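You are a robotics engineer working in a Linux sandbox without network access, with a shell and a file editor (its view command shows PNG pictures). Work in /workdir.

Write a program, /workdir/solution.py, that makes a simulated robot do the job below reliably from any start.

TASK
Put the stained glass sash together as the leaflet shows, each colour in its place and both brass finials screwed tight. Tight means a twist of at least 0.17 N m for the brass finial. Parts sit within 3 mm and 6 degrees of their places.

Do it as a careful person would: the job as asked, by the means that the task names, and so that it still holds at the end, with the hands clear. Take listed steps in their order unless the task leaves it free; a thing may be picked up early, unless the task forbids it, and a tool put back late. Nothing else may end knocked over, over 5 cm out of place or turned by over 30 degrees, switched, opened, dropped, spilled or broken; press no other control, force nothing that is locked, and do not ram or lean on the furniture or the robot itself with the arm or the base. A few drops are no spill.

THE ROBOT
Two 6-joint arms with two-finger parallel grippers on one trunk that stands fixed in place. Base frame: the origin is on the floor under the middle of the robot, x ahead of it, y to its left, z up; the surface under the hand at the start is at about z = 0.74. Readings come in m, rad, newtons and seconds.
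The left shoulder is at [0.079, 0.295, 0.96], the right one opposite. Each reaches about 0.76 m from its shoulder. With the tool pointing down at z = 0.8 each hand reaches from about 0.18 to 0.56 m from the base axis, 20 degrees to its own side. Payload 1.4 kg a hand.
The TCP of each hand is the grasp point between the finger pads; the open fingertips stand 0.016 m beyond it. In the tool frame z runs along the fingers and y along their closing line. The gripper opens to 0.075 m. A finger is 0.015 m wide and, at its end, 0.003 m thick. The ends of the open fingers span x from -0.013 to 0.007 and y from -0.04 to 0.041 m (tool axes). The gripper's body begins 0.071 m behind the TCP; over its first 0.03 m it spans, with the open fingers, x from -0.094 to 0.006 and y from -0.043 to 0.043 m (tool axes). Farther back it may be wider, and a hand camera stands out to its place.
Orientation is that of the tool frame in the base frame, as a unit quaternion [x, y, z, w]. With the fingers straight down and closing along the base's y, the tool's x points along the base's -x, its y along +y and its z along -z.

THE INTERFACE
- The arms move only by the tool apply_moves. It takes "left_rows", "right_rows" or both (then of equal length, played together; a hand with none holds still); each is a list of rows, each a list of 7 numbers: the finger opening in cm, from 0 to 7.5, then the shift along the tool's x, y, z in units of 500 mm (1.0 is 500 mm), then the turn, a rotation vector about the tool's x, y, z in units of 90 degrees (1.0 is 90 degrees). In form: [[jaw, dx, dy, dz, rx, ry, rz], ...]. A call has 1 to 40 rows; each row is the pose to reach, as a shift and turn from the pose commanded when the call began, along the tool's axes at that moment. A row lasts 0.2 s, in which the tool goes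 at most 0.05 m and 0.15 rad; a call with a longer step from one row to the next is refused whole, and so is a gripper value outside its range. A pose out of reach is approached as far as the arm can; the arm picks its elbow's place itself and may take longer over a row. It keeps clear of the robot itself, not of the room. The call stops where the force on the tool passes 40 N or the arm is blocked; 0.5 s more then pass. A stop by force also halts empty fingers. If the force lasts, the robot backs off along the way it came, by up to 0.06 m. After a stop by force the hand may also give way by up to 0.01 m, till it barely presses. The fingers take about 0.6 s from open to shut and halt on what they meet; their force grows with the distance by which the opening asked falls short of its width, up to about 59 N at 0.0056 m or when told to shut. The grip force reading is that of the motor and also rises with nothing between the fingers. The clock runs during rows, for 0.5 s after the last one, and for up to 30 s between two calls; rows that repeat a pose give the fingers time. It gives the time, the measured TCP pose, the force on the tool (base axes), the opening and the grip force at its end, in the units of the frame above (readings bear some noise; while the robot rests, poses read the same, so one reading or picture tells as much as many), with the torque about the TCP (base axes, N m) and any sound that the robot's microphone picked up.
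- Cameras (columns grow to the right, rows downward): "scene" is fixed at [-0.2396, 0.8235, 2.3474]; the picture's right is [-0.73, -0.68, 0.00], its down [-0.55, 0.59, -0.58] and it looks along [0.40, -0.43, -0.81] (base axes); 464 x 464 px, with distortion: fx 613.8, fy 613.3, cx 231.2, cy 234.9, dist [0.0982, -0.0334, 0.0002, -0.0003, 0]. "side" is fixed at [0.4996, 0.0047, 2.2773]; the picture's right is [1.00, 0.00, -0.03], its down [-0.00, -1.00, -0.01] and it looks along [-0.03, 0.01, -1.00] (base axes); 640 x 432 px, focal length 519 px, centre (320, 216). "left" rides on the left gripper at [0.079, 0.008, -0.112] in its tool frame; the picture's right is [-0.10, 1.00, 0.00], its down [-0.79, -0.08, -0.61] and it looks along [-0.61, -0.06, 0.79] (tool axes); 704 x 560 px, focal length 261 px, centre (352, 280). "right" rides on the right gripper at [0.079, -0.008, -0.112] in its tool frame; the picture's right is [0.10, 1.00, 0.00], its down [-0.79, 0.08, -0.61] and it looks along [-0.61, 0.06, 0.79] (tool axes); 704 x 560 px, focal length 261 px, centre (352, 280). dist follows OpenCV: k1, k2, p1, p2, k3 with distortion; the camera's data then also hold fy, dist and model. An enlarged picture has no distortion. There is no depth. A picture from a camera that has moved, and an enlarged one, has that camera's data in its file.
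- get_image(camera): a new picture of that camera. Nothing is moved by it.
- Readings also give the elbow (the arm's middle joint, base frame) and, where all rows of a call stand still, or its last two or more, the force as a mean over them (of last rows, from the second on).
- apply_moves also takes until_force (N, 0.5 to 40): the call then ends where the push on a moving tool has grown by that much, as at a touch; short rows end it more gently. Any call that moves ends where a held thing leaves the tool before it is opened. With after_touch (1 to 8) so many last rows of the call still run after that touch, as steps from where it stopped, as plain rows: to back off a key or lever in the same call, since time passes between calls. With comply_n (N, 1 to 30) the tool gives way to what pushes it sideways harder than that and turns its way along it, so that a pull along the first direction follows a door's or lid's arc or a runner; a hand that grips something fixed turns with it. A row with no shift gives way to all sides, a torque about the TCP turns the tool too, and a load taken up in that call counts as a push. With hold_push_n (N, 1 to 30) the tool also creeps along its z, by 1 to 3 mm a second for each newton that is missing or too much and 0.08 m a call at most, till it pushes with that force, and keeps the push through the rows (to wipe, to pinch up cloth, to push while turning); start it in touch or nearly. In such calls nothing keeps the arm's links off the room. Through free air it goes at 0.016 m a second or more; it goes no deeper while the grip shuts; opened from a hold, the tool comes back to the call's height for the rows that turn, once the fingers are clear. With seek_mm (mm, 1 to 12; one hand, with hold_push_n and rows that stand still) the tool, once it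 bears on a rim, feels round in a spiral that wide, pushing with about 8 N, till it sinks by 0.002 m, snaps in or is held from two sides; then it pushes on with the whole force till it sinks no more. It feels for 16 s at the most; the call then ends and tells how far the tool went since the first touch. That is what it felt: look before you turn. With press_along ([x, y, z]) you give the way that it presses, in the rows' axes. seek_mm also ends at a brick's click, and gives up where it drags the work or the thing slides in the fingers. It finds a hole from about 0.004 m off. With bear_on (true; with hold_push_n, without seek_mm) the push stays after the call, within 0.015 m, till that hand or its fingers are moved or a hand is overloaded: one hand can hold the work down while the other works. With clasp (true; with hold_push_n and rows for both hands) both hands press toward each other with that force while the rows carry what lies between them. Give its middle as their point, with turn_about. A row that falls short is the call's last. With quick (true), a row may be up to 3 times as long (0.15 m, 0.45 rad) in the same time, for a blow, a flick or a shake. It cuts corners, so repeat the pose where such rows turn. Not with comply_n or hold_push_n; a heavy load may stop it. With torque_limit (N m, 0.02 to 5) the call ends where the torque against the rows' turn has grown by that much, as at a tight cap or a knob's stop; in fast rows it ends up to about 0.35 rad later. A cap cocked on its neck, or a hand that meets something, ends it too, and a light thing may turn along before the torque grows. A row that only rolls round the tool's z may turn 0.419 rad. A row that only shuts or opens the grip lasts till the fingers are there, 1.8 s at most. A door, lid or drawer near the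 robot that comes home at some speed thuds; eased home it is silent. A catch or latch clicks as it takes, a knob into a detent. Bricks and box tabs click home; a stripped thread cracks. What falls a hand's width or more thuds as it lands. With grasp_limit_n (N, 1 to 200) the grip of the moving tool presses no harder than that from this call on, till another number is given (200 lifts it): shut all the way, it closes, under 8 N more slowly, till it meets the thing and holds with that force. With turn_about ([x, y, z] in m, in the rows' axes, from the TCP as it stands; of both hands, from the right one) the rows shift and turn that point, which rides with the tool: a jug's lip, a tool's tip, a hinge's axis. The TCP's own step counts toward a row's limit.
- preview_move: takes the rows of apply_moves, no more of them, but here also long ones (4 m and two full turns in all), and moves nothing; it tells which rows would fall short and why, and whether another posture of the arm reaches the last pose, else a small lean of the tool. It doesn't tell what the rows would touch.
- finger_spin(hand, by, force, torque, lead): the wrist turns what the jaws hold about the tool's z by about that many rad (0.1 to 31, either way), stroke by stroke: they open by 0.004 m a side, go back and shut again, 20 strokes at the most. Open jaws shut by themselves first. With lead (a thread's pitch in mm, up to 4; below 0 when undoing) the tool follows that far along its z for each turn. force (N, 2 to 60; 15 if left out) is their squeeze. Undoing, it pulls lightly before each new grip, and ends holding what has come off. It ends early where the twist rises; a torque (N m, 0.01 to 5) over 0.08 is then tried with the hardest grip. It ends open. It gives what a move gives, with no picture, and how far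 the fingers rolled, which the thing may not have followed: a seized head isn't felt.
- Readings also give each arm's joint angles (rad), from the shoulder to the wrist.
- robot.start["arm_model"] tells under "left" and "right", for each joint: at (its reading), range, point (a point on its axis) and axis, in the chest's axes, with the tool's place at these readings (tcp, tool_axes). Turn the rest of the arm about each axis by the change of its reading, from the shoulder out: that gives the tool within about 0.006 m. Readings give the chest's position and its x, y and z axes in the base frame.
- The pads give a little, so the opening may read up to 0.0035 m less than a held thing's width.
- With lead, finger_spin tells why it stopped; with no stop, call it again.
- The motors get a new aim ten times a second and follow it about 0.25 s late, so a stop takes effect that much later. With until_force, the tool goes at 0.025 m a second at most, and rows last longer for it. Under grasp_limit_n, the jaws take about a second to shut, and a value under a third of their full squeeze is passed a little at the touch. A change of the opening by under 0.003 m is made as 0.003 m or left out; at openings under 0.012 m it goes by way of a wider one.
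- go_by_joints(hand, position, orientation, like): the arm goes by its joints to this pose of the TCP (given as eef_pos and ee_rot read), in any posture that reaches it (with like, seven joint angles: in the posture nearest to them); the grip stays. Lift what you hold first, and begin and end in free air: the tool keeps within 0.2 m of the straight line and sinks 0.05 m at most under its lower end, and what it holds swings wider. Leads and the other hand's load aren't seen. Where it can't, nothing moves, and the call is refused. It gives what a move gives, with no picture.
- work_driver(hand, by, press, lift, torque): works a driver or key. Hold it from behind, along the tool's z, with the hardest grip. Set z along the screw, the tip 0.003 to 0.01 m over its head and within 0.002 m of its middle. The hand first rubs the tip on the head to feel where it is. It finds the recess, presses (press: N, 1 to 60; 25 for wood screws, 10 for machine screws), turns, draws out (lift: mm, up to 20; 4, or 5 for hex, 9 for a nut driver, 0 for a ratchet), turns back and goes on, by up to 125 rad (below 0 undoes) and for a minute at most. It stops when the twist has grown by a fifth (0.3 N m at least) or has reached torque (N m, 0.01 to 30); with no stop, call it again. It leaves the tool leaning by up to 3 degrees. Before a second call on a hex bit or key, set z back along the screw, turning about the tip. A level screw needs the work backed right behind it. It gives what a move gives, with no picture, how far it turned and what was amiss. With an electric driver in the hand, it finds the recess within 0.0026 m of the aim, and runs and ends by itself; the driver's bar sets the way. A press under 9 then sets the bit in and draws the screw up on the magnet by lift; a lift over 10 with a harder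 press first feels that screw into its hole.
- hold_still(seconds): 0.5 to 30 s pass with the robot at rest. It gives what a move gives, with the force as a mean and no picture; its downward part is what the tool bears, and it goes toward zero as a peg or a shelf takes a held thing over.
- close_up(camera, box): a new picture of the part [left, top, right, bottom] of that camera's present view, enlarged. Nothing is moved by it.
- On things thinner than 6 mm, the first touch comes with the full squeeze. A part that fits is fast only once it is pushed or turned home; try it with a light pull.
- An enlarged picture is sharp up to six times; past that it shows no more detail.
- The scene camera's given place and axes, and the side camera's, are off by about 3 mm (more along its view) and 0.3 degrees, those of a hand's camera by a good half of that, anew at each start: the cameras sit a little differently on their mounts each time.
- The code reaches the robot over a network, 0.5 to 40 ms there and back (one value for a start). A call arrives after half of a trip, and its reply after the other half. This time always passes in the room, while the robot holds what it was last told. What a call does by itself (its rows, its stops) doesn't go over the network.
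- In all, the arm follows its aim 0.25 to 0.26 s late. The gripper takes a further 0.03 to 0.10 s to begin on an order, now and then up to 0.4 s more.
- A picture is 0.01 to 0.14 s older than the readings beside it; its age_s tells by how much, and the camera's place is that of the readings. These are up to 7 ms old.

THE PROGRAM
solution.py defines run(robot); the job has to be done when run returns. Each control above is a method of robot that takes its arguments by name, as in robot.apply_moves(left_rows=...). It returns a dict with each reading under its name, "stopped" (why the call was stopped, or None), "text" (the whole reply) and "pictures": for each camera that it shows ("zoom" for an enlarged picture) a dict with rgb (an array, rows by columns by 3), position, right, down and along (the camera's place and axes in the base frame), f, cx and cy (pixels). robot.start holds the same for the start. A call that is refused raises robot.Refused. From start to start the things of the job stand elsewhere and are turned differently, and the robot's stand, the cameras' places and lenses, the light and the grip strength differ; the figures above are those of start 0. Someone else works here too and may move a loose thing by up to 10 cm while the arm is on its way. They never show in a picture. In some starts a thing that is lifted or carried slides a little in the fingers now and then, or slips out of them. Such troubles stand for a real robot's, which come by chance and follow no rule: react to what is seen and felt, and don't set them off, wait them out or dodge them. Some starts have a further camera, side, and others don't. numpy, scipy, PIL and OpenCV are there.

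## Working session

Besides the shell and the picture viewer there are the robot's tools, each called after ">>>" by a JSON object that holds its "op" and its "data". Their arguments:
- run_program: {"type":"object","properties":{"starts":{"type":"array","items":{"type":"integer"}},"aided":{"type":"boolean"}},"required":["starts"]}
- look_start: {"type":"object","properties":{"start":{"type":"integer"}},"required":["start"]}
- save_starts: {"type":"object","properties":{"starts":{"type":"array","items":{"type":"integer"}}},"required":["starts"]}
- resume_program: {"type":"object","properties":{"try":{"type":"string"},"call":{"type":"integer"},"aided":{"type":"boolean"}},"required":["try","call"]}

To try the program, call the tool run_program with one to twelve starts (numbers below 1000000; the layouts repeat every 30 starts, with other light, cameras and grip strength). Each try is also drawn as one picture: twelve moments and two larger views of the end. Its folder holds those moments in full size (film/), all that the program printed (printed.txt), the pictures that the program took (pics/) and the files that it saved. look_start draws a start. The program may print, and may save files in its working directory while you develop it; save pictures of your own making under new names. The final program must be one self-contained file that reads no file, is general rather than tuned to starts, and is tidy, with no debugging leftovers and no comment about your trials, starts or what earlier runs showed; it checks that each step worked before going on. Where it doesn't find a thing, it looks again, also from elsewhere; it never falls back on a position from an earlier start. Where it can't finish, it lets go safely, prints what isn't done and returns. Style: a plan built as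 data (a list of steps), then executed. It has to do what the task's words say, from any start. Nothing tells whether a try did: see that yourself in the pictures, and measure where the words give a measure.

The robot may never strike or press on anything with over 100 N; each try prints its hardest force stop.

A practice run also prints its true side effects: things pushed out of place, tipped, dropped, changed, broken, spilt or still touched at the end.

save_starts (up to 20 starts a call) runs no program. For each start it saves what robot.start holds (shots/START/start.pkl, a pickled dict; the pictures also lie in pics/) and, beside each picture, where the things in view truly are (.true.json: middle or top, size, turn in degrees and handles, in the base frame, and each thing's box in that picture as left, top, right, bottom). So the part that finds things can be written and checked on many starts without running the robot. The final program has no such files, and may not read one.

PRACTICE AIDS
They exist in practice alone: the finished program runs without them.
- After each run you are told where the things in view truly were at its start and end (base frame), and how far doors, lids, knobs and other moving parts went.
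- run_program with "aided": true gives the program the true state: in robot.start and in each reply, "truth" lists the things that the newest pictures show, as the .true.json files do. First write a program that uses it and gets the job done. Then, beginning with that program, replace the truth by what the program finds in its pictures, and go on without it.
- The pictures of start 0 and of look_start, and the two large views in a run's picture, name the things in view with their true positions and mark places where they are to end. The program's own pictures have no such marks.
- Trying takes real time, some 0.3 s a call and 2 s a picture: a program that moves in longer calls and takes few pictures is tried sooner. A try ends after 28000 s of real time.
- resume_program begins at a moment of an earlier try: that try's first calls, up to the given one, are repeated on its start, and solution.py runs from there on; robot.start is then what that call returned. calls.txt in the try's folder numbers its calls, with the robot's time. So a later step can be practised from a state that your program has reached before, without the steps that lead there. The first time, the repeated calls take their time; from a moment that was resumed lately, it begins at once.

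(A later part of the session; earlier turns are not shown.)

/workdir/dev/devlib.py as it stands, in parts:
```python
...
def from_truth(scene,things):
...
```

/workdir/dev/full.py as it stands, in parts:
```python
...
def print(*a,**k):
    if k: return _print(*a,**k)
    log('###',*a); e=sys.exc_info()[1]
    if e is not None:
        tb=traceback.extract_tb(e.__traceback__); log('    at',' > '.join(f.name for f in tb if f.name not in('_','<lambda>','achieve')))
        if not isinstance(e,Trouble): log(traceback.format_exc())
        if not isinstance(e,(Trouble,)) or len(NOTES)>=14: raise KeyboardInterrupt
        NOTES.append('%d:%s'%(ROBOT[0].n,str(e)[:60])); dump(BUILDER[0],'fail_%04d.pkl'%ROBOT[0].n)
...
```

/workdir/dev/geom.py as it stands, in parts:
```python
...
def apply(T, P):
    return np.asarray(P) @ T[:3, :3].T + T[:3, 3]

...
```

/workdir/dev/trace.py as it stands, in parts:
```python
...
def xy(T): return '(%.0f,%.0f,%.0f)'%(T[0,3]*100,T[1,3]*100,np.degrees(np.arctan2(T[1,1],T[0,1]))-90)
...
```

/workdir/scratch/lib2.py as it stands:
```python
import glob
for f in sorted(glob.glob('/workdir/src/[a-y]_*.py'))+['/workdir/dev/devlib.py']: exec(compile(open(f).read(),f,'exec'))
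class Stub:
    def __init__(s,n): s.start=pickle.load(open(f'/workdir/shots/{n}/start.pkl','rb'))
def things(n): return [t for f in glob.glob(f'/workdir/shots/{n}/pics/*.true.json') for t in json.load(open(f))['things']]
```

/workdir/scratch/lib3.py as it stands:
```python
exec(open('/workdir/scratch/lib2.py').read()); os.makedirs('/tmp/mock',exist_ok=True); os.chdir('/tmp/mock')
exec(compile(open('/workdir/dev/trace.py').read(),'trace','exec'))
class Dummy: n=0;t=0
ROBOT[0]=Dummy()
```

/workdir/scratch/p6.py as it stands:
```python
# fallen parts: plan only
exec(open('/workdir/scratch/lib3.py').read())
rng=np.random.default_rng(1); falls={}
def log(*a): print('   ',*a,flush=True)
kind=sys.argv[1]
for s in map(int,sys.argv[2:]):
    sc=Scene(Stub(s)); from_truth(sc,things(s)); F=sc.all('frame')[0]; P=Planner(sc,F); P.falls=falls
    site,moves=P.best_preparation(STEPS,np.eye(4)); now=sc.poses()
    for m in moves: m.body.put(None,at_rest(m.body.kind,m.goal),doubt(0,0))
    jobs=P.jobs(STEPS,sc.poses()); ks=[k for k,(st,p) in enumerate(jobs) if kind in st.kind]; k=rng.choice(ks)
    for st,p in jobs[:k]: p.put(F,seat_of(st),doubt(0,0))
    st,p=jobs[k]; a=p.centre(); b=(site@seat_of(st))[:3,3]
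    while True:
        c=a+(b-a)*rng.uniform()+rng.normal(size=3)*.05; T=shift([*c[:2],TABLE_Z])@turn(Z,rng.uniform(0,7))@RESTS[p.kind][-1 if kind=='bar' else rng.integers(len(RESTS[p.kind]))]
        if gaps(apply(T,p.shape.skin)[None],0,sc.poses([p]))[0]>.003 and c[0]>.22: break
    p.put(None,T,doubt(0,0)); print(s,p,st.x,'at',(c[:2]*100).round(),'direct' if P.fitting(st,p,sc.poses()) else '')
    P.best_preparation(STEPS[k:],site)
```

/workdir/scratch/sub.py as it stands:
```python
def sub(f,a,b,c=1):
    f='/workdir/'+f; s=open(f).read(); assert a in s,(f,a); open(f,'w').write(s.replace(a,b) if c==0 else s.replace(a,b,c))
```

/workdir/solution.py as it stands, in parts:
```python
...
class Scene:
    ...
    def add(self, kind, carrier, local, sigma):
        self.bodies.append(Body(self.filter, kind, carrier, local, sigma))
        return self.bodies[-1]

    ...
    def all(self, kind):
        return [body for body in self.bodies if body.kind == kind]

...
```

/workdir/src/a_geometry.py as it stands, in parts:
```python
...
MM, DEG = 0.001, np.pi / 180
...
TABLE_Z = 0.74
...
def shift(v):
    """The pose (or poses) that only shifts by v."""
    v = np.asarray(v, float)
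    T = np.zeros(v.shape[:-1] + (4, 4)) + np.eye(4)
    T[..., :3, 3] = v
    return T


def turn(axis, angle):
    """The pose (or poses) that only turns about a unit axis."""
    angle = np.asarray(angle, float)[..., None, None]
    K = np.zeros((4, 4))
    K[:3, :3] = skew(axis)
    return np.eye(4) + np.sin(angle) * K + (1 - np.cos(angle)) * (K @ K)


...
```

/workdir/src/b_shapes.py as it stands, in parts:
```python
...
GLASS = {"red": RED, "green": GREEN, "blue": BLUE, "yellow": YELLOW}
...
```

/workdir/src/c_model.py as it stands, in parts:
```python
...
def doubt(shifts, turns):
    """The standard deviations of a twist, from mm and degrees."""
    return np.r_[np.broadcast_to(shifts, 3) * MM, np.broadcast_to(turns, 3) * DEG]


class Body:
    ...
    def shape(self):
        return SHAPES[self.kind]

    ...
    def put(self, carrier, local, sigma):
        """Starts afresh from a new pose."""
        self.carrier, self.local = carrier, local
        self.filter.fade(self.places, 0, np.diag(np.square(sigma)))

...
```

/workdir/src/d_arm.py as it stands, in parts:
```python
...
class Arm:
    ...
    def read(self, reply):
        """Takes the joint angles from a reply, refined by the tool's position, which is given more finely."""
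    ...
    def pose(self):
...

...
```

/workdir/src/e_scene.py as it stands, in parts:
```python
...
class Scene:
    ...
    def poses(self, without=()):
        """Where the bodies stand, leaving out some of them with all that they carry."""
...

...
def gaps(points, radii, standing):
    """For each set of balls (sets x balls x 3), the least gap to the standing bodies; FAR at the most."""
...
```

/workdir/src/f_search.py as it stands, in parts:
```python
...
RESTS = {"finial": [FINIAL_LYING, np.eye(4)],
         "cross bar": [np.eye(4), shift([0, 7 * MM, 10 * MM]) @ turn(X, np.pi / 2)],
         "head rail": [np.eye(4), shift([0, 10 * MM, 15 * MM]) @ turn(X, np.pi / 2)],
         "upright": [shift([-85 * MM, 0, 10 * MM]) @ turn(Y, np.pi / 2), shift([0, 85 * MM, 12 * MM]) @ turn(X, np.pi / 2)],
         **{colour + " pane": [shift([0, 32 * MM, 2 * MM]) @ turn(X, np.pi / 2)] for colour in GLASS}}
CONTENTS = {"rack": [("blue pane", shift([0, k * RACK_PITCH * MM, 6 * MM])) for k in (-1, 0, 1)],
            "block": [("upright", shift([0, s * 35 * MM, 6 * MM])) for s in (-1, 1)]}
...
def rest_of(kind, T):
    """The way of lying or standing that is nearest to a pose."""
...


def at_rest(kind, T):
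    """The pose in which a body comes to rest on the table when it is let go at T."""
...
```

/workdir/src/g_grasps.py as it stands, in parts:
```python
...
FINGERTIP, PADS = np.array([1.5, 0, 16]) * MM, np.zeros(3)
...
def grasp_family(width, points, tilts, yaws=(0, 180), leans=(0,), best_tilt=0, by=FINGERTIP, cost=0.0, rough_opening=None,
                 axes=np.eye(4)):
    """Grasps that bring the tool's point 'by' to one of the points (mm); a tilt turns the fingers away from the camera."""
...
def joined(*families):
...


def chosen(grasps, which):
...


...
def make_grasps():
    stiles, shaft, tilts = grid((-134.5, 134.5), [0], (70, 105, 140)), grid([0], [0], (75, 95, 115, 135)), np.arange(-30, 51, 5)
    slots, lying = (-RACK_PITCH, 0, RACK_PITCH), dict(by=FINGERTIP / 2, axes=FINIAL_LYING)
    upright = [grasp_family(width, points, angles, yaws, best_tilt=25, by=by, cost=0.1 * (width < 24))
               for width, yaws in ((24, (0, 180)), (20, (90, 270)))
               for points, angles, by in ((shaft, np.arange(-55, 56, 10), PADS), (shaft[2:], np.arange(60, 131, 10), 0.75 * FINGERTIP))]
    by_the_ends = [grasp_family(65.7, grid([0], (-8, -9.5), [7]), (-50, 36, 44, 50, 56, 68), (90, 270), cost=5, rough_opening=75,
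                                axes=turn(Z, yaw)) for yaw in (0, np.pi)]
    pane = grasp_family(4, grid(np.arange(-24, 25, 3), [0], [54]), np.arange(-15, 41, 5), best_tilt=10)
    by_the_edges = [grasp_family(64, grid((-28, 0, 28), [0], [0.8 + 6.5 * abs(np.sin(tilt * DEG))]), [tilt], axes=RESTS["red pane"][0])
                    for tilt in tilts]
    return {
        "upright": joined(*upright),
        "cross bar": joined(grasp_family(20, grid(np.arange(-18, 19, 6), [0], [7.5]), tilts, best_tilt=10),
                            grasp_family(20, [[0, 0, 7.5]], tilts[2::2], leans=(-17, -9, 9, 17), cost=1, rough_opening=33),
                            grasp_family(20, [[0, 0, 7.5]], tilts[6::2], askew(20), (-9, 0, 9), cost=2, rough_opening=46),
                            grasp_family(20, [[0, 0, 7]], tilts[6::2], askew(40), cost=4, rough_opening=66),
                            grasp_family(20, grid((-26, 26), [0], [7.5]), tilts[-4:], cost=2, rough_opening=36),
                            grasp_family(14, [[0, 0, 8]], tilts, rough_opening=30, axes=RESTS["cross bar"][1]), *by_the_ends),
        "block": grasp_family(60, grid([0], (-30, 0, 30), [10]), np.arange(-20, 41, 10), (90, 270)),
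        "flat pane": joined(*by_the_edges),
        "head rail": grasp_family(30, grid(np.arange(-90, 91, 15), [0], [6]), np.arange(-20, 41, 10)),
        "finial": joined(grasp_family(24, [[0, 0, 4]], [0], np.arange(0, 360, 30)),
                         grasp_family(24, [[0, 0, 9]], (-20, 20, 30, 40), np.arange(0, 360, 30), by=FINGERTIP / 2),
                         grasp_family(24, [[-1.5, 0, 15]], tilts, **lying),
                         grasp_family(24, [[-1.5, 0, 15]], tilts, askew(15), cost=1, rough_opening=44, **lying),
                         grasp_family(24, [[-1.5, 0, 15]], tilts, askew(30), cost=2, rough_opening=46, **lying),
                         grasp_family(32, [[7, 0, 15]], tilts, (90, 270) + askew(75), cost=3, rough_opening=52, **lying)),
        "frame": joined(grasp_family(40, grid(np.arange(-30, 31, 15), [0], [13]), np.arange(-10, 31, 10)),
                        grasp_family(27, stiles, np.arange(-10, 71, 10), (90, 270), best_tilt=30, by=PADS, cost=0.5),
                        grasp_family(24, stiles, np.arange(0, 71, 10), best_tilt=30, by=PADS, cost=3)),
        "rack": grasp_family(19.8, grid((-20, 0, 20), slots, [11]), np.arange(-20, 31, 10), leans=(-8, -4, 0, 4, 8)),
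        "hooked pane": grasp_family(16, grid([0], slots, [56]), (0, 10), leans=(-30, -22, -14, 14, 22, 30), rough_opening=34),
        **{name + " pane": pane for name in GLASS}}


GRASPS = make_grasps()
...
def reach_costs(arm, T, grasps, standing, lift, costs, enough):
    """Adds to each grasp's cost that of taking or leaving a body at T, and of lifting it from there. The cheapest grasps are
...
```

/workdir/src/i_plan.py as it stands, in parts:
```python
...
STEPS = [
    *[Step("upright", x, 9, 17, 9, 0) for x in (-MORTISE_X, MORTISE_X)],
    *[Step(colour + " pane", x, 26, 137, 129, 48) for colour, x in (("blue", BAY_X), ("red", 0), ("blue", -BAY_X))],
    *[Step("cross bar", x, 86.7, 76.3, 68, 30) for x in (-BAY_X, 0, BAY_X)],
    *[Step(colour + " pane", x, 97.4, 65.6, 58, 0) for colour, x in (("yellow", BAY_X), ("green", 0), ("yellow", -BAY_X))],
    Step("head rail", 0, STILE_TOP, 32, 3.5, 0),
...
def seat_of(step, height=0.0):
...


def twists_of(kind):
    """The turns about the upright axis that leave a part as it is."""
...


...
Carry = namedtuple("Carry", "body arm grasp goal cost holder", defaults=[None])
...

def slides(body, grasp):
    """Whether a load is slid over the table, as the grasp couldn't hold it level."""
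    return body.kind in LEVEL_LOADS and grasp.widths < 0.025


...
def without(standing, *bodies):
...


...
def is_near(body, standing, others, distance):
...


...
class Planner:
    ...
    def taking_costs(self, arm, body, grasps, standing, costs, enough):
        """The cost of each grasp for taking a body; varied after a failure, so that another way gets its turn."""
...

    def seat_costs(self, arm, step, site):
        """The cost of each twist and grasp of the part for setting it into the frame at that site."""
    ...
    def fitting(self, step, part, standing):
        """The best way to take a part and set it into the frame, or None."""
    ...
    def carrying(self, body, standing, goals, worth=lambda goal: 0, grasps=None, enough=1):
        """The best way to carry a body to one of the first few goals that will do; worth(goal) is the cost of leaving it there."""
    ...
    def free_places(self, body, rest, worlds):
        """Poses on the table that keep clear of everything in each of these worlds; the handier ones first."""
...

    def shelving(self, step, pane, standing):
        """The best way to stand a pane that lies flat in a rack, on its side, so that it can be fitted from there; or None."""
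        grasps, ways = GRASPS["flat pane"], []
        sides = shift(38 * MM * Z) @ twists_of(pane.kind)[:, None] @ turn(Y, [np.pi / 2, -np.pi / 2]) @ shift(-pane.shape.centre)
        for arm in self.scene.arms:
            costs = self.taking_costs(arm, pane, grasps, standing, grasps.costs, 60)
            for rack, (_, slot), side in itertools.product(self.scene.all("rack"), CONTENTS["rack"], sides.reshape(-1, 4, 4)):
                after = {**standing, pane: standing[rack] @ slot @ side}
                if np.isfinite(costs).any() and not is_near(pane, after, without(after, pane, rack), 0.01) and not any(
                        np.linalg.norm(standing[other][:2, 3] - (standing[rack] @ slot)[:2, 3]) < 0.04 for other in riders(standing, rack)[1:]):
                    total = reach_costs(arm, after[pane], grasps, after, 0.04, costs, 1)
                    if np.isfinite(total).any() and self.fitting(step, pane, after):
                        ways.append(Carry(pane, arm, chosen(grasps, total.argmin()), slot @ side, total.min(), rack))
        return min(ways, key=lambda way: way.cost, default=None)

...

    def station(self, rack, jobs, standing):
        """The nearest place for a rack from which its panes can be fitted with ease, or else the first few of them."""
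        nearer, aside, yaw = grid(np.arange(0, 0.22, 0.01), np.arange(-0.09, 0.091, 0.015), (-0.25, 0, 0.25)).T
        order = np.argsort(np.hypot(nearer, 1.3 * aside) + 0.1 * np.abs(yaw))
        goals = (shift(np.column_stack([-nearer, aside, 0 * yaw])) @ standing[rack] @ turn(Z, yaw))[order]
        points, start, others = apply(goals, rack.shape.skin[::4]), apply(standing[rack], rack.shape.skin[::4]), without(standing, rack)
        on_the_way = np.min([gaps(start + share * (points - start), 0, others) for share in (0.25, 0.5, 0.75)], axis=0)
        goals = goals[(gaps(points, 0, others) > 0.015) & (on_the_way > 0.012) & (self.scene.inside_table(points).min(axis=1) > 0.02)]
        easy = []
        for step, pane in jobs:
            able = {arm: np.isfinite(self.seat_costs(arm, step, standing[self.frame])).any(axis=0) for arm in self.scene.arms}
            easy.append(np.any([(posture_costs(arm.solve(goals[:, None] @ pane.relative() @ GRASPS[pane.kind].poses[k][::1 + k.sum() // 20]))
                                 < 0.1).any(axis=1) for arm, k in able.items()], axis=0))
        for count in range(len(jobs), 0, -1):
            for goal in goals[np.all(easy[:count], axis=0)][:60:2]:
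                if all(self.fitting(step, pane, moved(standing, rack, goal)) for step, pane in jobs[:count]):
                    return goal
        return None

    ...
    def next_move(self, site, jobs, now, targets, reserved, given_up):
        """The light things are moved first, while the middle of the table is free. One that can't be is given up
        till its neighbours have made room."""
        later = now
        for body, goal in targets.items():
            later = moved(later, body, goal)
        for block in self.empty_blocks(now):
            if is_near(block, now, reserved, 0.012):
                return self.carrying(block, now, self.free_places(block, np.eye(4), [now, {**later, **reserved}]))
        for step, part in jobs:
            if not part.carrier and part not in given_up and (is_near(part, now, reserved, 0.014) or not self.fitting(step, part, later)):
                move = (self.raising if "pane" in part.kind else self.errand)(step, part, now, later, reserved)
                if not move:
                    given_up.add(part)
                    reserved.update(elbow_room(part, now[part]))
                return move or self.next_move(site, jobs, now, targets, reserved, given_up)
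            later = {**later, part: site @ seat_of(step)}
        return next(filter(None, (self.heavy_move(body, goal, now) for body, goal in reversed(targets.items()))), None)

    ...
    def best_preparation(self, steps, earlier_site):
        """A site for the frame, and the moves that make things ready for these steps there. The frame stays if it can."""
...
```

```bash
cd /workdir && export OMP_NUM_THREADS=1; pkill -f p6.py; cat > scratch/p7.py <<'E'
exec(open('/workdir/scratch/lib3.py').read())
sc=Scene(Stub(0)); F=sc.add('frame',None,shift([.37,0,TABLE_Z])@turn(Z,np.pi/2),doubt(0,0)); P=Planner(sc,F); site=F.pose()
def tilt_of(G): return np.degrees(np.arccos(-G.poses[:,2,2])).round()
G=GRASPS['upright']
for arm in sc.arms:
  for st in STEPS[:2]:
    c=P.seat_costs(arm,st,site).min(axis=0); print(arm,st.x,'seat tilts',sorted(set(tilt_of(G)[np.isfinite(c)])),'falls',sorted(set(tilt_of(G)[np.isfinite(P.falls[st]).any(axis=0)]))[-3:])
def reachmap(kind,rest,G,key):
    b=sc.add(kind,None,rest,doubt(0,0)); arm=sc.arms[0]
    for r in (.22,.26,.3,.35,.4,.45,.5):
        S=set()
        for yaw in range(0,360,30):
            T=shift([.06+r*np.cos(.3),.3+r*np.sin(.3),TABLE_Z])@turn(Z,yaw*DEG)@rest; T[2,3]+=TABLE_Z-apply(T,b.shape.box)[:,2].min(); c=reach_costs(arm,T,G,{b:T},.008,G.costs,900); tl=(T@G.poses)[np.isfinite(c)]
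            S|=set(zip(key(G)[np.isfinite(c)].astype(int).tolist(),np.round(np.degrees(np.arctan2(-tl[:,2,0],-tl[:,2,2]))).astype(int).tolist()))
        print(kind,r,sorted(S))
    sc.bodies.remove(b)
reachmap('upright',RESTS['upright'][0],G,tilt_of)
G=GRASPS['cross bar']; G=chosen(G,G.widths>.06); reachmap('cross bar',RESTS['cross bar'][1],G,tilt_of); reachmap('cross bar',turn(X,15*DEG),G,tilt_of)
G=GRASPS['flat pane']; reachmap('red pane',RESTS['red pane'][0],G,lambda G:0*G.costs)
E
python scratch/p7.py | cut -c1-220
```

```text
left hand -43.7 seat tilts [np.float64(5.0), np.float64(15.0), np.float64(25.0), np.float64(35.0), np.float64(45.0), np.float64(55.0), np.float64(60.0), np.float64(70.0), np.float64(80.0)] falls [np.float64(100.0), np.fl
left hand 43.7 seat tilts [np.float64(5.0), np.float64(15.0), np.float64(25.0), np.float64(35.0), np.float64(45.0), np.float64(55.0), np.float64(60.0), np.float64(70.0), np.float64(80.0)] falls [np.float64(100.0), np.flo
right hand -43.7 seat tilts [np.float64(5.0), np.float64(15.0), np.float64(25.0), np.float64(35.0), np.float64(45.0), np.float64(55.0), np.float64(60.0), np.float64(70.0), np.float64(80.0)] falls [np.float64(100.0), np.f
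right hand 43.7 seat tilts [np.float64(5.0), np.float64(15.0), np.float64(25.0), np.float64(35.0), np.float64(45.0), np.float64(55.0), np.float64(60.0), np.float64(70.0), np.float64(80.0)] falls [np.float64(100.0), np.fl
upright 0.22 [(60, -30), (70, -20), (80, -10), (90, 0), (100, 10), (110, 20), (120, 30), (130, 40)]
upright 0.26 [(60, -30), (70, -20), (80, -10), (90, 0), (100, 10), (110, 20), (120, 30), (130, 40)]
upright 0.3 [(60, -30), (70, -20), (80, -10), (90, 0), (100, 10), (110, 20), (120, 30), (130, 40)]
upright 0.35 [(60, -30), (70, -20), (80, -10), (90, 0), (100, 10), (110, 20), (120, 30), (130, 40)]
upright 0.4 [(60, -30), (70, -20), (80, -10), (90, 0), (100, 10), (110, 20), (120, 30), (130, 40)]
upright 0.45 [(60, -30), (70, -20), (80, -10), (90, 0), (100, 10), (110, 20), (120, 30), (130, 40)]
upright 0.5 [(60, -30), (70, -20), (80, -10), (90, 0), (100, 10), (110, 20), (120, 30), (130, 40)]
cross bar 0.22 [(50, -40), (50, 40), (56, -34), (68, -22)]
cross bar 0.26 [(50, -40), (50, 40), (56, -34), (68, -22)]
cross bar 0.3 [(50, -40), (50, 40), (56, -34), (68, -22)]
cross bar 0.35 [(50, -40), (50, 40), (56, -34), (68, -22)]
cross bar 0.4 [(50, -40), (50, 40), (56, -34), (68, -22)]
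cross bar 0.45 [(50, -40), (50, 40), (56, -34), (68, -22)]
cross bar 0.5 [(50, -40), (50, 40), (56, -34), (68, -22)]
cross bar 0.22 [(44, 29), (50, -35), (50, 35), (56, 41)]
cross bar 0.26 [(44, 29), (50, -35), (50, 35), (56, 41), (68, 53)]
cross bar 0.3 [(44, 29), (50, -35), (50, 35), (56, 41), (68, 53)]
cross bar 0.35 [(44, 29), (50, -35), (50, 35), (56, 41), (68, 53)]
cross bar 0.4 [(44, 29), (50, -35), (50, 35), (56, 41), (68, 53)]
cross bar 0.45 [(44, 29), (50, -35), (50, 35), (56, 41), (68, 53)]
cross bar 0.5 [(44, 29), (50, -35), (50, 35), (56, 41), (68, 53)]
red pane 0.22 [(0, -30), (0, -25), (0, -20), (0, -15), (0, -10), (0, -5), (0, 5), (0, 10), (0, 15), (0, 20), (0, 25), (0, 30), (0, 35), (0, 40), (0, 45), (0, 50)]
red pane 0.26 [(0, -30), (0, -25), (0, -20), (0, -15), (0, -10), (0, -5), (0, 5), (0, 10), (0, 15), (0, 20), (0, 25), (0, 30), (0, 35), (0, 40), (0, 45), (0, 50)]
red pane 0.3 [(0, -30), (0, -25), (0, -20), (0, -15), (0, -10), (0, -5), (0, 5), (0, 10), (0, 15), (0, 20), (0, 25), (0, 30), (0, 35), (0, 40), (0, 45), (0, 50)]
red pane 0.35 [(0, -30), (0, -25), (0, -20), (0, -15), (0, -10), (0, -5), (0, 5), (0, 10), (0, 15), (0, 20), (0, 25), (0, 30), (0, 35), (0, 40), (0, 45), (0, 50)]
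red pane 0.4 [(0, -30), (0, -25), (0, -20), (0, -15), (0, -10), (0, -5), (0, 5), (0, 10), (0, 15), (0, 20), (0, 25), (0, 30), (0, 35), (0, 40), (0, 45), (0, 50)]
red pane 0.45 [(0, -30), (0, -25), (0, -20), (0, -15), (0, -10), (0, -5), (0, 5), (0, 10), (0, 15), (0, 20), (0, 25), (0, 30), (0, 35), (0, 40), (0, 45), (0, 50)]
red pane 0.5 [(0, -30), (0, -25), (0, -20), (0, -15), (0, -10), (0, -5), (0, 5), (0, 10), (0, 15), (0, 20), (0, 25), (0, 30), (0, 35), (0, 40), (0, 45), (0, 50)]
```

```bash
cd /workdir && export OMP_NUM_THREADS=1; python - <<'E'
exec(open('scratch/sub.py').read())
s=open('src/i_plan.py').read()
a=s.index('    def shelving('); b=s.index('    def station(')
s=s[:a]+'''    def shelving(self, step, part, standing):
        """The best way to stand a fallen part in a free slot from which it can be fitted, or None."""
        (kind, stances), grasps, ways = STANCES[part.kind], GRASPS["lying " + part.kind], []
        slots = [(holder, slot) for holder in self.scene.all(kind) for _, slot in CONTENTS[kind]
                 if not is_near(part, {part: standing[holder] @ slot}, without(standing, part), -1 * MM)]
        for arm in self.scene.arms:
            costs = self.taking_costs(arm, part, grasps, standing, grasps.costs, 60)
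            for (holder, slot), stance in itertools.product(slots, stances) if np.isfinite(costs).any() else []:
                after = {**standing, part: standing[holder] @ slot @ stance}
                total = reach_costs(arm, after[part], grasps, after, 0.04, costs, 1)
                if np.isfinite(total).any() and self.fitting(step, part, after):
                    ways.append(Carry(part, arm, chosen(grasps, total.argmin()), slot @ stance, total.min(), holder))
        return min(ways, key=lambda way: way.cost, default=None)

    def raising(self, step, part, now, later, reserved):
        """Like an errand, for a pane or an upright that has fallen: it is stood in a slot, or first laid where that can be done."""
        def shelved_from(goal):
            way = self.shelving(step, part, {**now, part: goal})
            return way.cost if way else np.inf

        goals = self.free_places(part, rest_of(part.kind, now[part]), [now])
        return self.shelving(step, part, now) or self.carrying(part, now, goals, shelved_from, GRASPS["lying " + part.kind])

'''+s[b:]
s=s.replace('(self.raising if "pane" in part.kind else self.errand)','(self.raising if part.kind in STANCES else self.errand)')
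s=s.replace('''

def slides(''','''ON_ITS_SIDE = shift(38 * MM * Z) @ turn(Z, [0, 0, np.pi, np.pi]) @ turn(Y, 2 * [np.pi / 2, -np.pi / 2]) @ shift(-32 * MM * Z)
STANCES = {"upright": ("block", twists_of("upright")), **{name + " pane": ("rack", ON_ITS_SIDE) for name in GLASS}}


def slides(''',1)
s=s.replace('''                 if not is_near(part, {part: standing[holder] @ slot}, without(standing, part), -1 * MM)]''','''                 if gaps(apply(standing[holder] @ slot, [[0, 0, 0.03]])[None], 0, standing)[0] > 0]''')
open('src/i_plan.py','w').write(s)
s=open('src/g_grasps.py').read()
a=s.index('    upright = [grasp_family'); b=s.index('    by_the_ends')
s=s[:a]+'''    upright, lying_upright = (joined(grasp_family(24, shaft, angles, best_tilt=best, by=by),
                                     grasp_family(20, shaft, angles, (90, 270), best_tilt=best, by=by, cost=0.1))
                              for angles, best, by in ((np.arange(-55, 56, 10), 25, PADS), (np.arange(60, 131, 10), 80, 0.75 * FINGERTIP)))
'''+s[b:]
s=s.replace('''        "upright": joined(*upright),
''','''        "upright": upright, "lying upright": lying_upright,
''').replace('''        "flat pane": joined(*by_the_edges),
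''','').replace('''        **{name + " pane": pane for name in GLASS}}''','''        **{name + " pane": pane for name in GLASS}, **{f"lying {name} pane": joined(*by_the_edges) for name in GLASS}}''')
open('src/g_grasps.py','w').write(s)
E
cat > scratch/p8.py <<'E'
exec(open('/workdir/scratch/lib3.py').read())
s=int(sys.argv[1]); sc=Scene(Stub(s)); from_truth(sc,things(s)); F=sc.all('frame')[0]; P=Planner(sc,F)
site,moves=P.best_preparation(STEPS,np.eye(4))
for m in moves: m.body.put(None,at_rest(m.body.kind,m.goal),doubt(0,0))
jobs=P.jobs(STEPS,sc.poses()); k=int(sys.argv[2])
for st,p in jobs[:k]: p.put(F,seat_of(st),doubt(0,0))
st,p=jobs[k]; sc.bodies.remove(p); now=sc.poses(); sc.bodies.append(p); p.carrier=None; kind,stances=STANCES[p.kind]; G=GRASPS['lying '+p.kind]
for h in sc.all(kind):
  for _,slot in CONTENTS[kind]:
    if gaps(apply(now[h]@slot,[[0,0,.03]])[None],0,now)[0]<0: continue
    for stance in stances:
        after={**now,p:now[h]@slot@stance}; o=[]
        for arm in sc.arms:
            c=reach_costs(arm,after[p],G,after,.04,G.costs,200); o.append(sorted(set(np.degrees(np.arccos(-(after[p]@G.poses)[np.isfinite(c),2,2])).round().astype(int).tolist())))
        w=P.fitting(st,p,after); print(p,xy(after[p]),'shelve tilts',o,'fit',w and (str(w.arm),round(w.cost,1)))
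E
python scratch/p8.py 0 4; python scratch/p8.py 1 8 | tail -16;  python scratch/p8.py 1 1 | tail -4
```

```text
[0 0s w8] site (35,-5,90) bad 0 2s croR heaL finL racL fraL
blue pane (48,-19,-108) shelve tilts [[], []] fit None
blue pane (46,-25,-108) shelve tilts [[], []] fit None
blue pane (46,-25,72) shelve tilts [[], []] fit None
blue pane (48,-19,72) shelve tilts [[], []] fit None
blue pane (59,-23,-108) shelve tilts [[], []] fit None
blue pane (57,-29,-108) shelve tilts [[], []] fit None
blue pane (57,-29,72) shelve tilts [[], [60]] fit None
blue pane (59,-23,72) shelve tilts [[], [60]] fit None
blue pane (45,32,-81) shelve tilts [[], []] fit None
blue pane (46,26,-81) shelve tilts [[], []] fit None
blue pane (46,26,-261) shelve tilts [[60], []] fit None
blue pane (45,32,-261) shelve tilts [[60], []] fit None
yellow pane (38,-21,-102) shelve tilts [[], []] fit ('right hand', np.float64(0.2))
yellow pane (37,-27,-102) shelve tilts [[], []] fit None
yellow pane (37,-27,78) shelve tilts [[], []] fit None
yellow pane (38,-21,78) shelve tilts [[], []] fit ('right hand', np.float64(0.2))
yellow pane (50,-23,-102) shelve tilts [[], []] fit ('right hand', np.float64(0.2))
yellow pane (48,-30,-102) shelve tilts [[], []] fit None
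yellow pane (48,-30,78) shelve tilts [[], [60, 65, 70]] fit None
yellow pane (50,-23,78) shelve tilts [[], [60, 65, 70]] fit ('right hand', np.float64(0.2))
yellow pane (31,32,-90) shelve tilts [[], []] fit None
yellow pane (31,26,-90) shelve tilts [[], []] fit None
yellow pane (31,26,90) shelve tilts [[], []] fit None
yellow pane (31,32,90) shelve tilts [[], []] fit None
yellow pane (37,32,-90) shelve tilts [[], []] fit None
yellow pane (37,26,-90) shelve tilts [[], []] fit None
yellow pane (37,26,90) shelve tilts [[], []] fit None
yellow pane (37,32,90) shelve tilts [[], []] fit None
upright (33,43,-103) shelve tilts [[60, 70], []] fit ('left hand', np.float64(1.0))
upright (33,43,77) shelve tilts [[60, 70], []] fit ('left hand', np.float64(1.0))
upright (39,41,-103) shelve tilts [[60, 70], []] fit ('left hand', np.float64(1.0))
upright (39,41,77) shelve tilts [[60, 70], []] fit ('left hand', np.float64(1.0))
```

```bash
cd /workdir; ls; ls src dev scratch runs | head -150
```

```text
__pycache__
dev
pics
runs
scratch
shots
solution.py
src
start0
dev:
build.sh
devlib.py
ex1.py
ex10.py
ex11.py
ex12.py
ex2.py
ex3.py
ex4.py
ex5.py
ex6.py
ex7.py
ex8.py
ex9.py
ex_base.py
full.py
geom.py
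kin.py
mock.py
models_dev.py
trace.py
vision_dev.py

runs:
003_start1
004_start0
005_start0
006_start0
007_start15
007_start20
008_start4
009_start0
010_start0
011_start7
012_start7
013_start7
014_start7
015_start7
016_start7
017_start7
018_start7
019_start7
020_start31
020_start32
020_start33
020_start35
020_start36
020_start38
020_start39
020_start41
020_start43
020_start46
021_start60
021_start61
021_start62
021_start64
021_start65
021_start67
021_start68
021_start69
022_start0
022_start1
023_start101
023_start102
023_start106
023_start110
023_start113
023_start117
023_start90
023_start94
023_start95
023_start96
023_start98
023_start99
024_start100
024_start113
024_start116
024_start90
024_start93
024_start99

scratch:
a.png
a3.py
a4.py
a5.py
b.png
c.png
c1.py
c2.py
c3.py
c4.py
c5.py
c6.py
c7.py
c8.py
c9.py
cams.pkl
crop.py
crops.py
d1.py
d2.py
f1.py
f2.py
f3.py
fin.py
fit2.pkl
g1.py
h1.py
leaf.py
lg.sh
lib.py
lib2.py
lib3.py
lib4.py
lib5.py
m0.png
m1.png
m1.py
m2.py
mo.py
mock.txt
mont.py
o0.png
o5.png
ov2_005_003.png
ov2_005_004.png
ov2_005_007.png
ov2_005_008.png
ov2_005_010.png
ov2_005_011.png
ov2_005_013.png
ov2_005_014.png
ov2_005_017.png
ov2_005_018.png
ov2_005_019.png
ov2_005_022.png
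ov2_005_023.png
ov2_005_026.png
ov2_006_021.png
ov2_006_022.png
ov2_006_030.png
ov2_006_031.png
ov2_006_053.png
ov2_006_054.png
ov2_006_056.png
ov2_006_057.png
ov2_006_061.png
ov2_006_062.png
```

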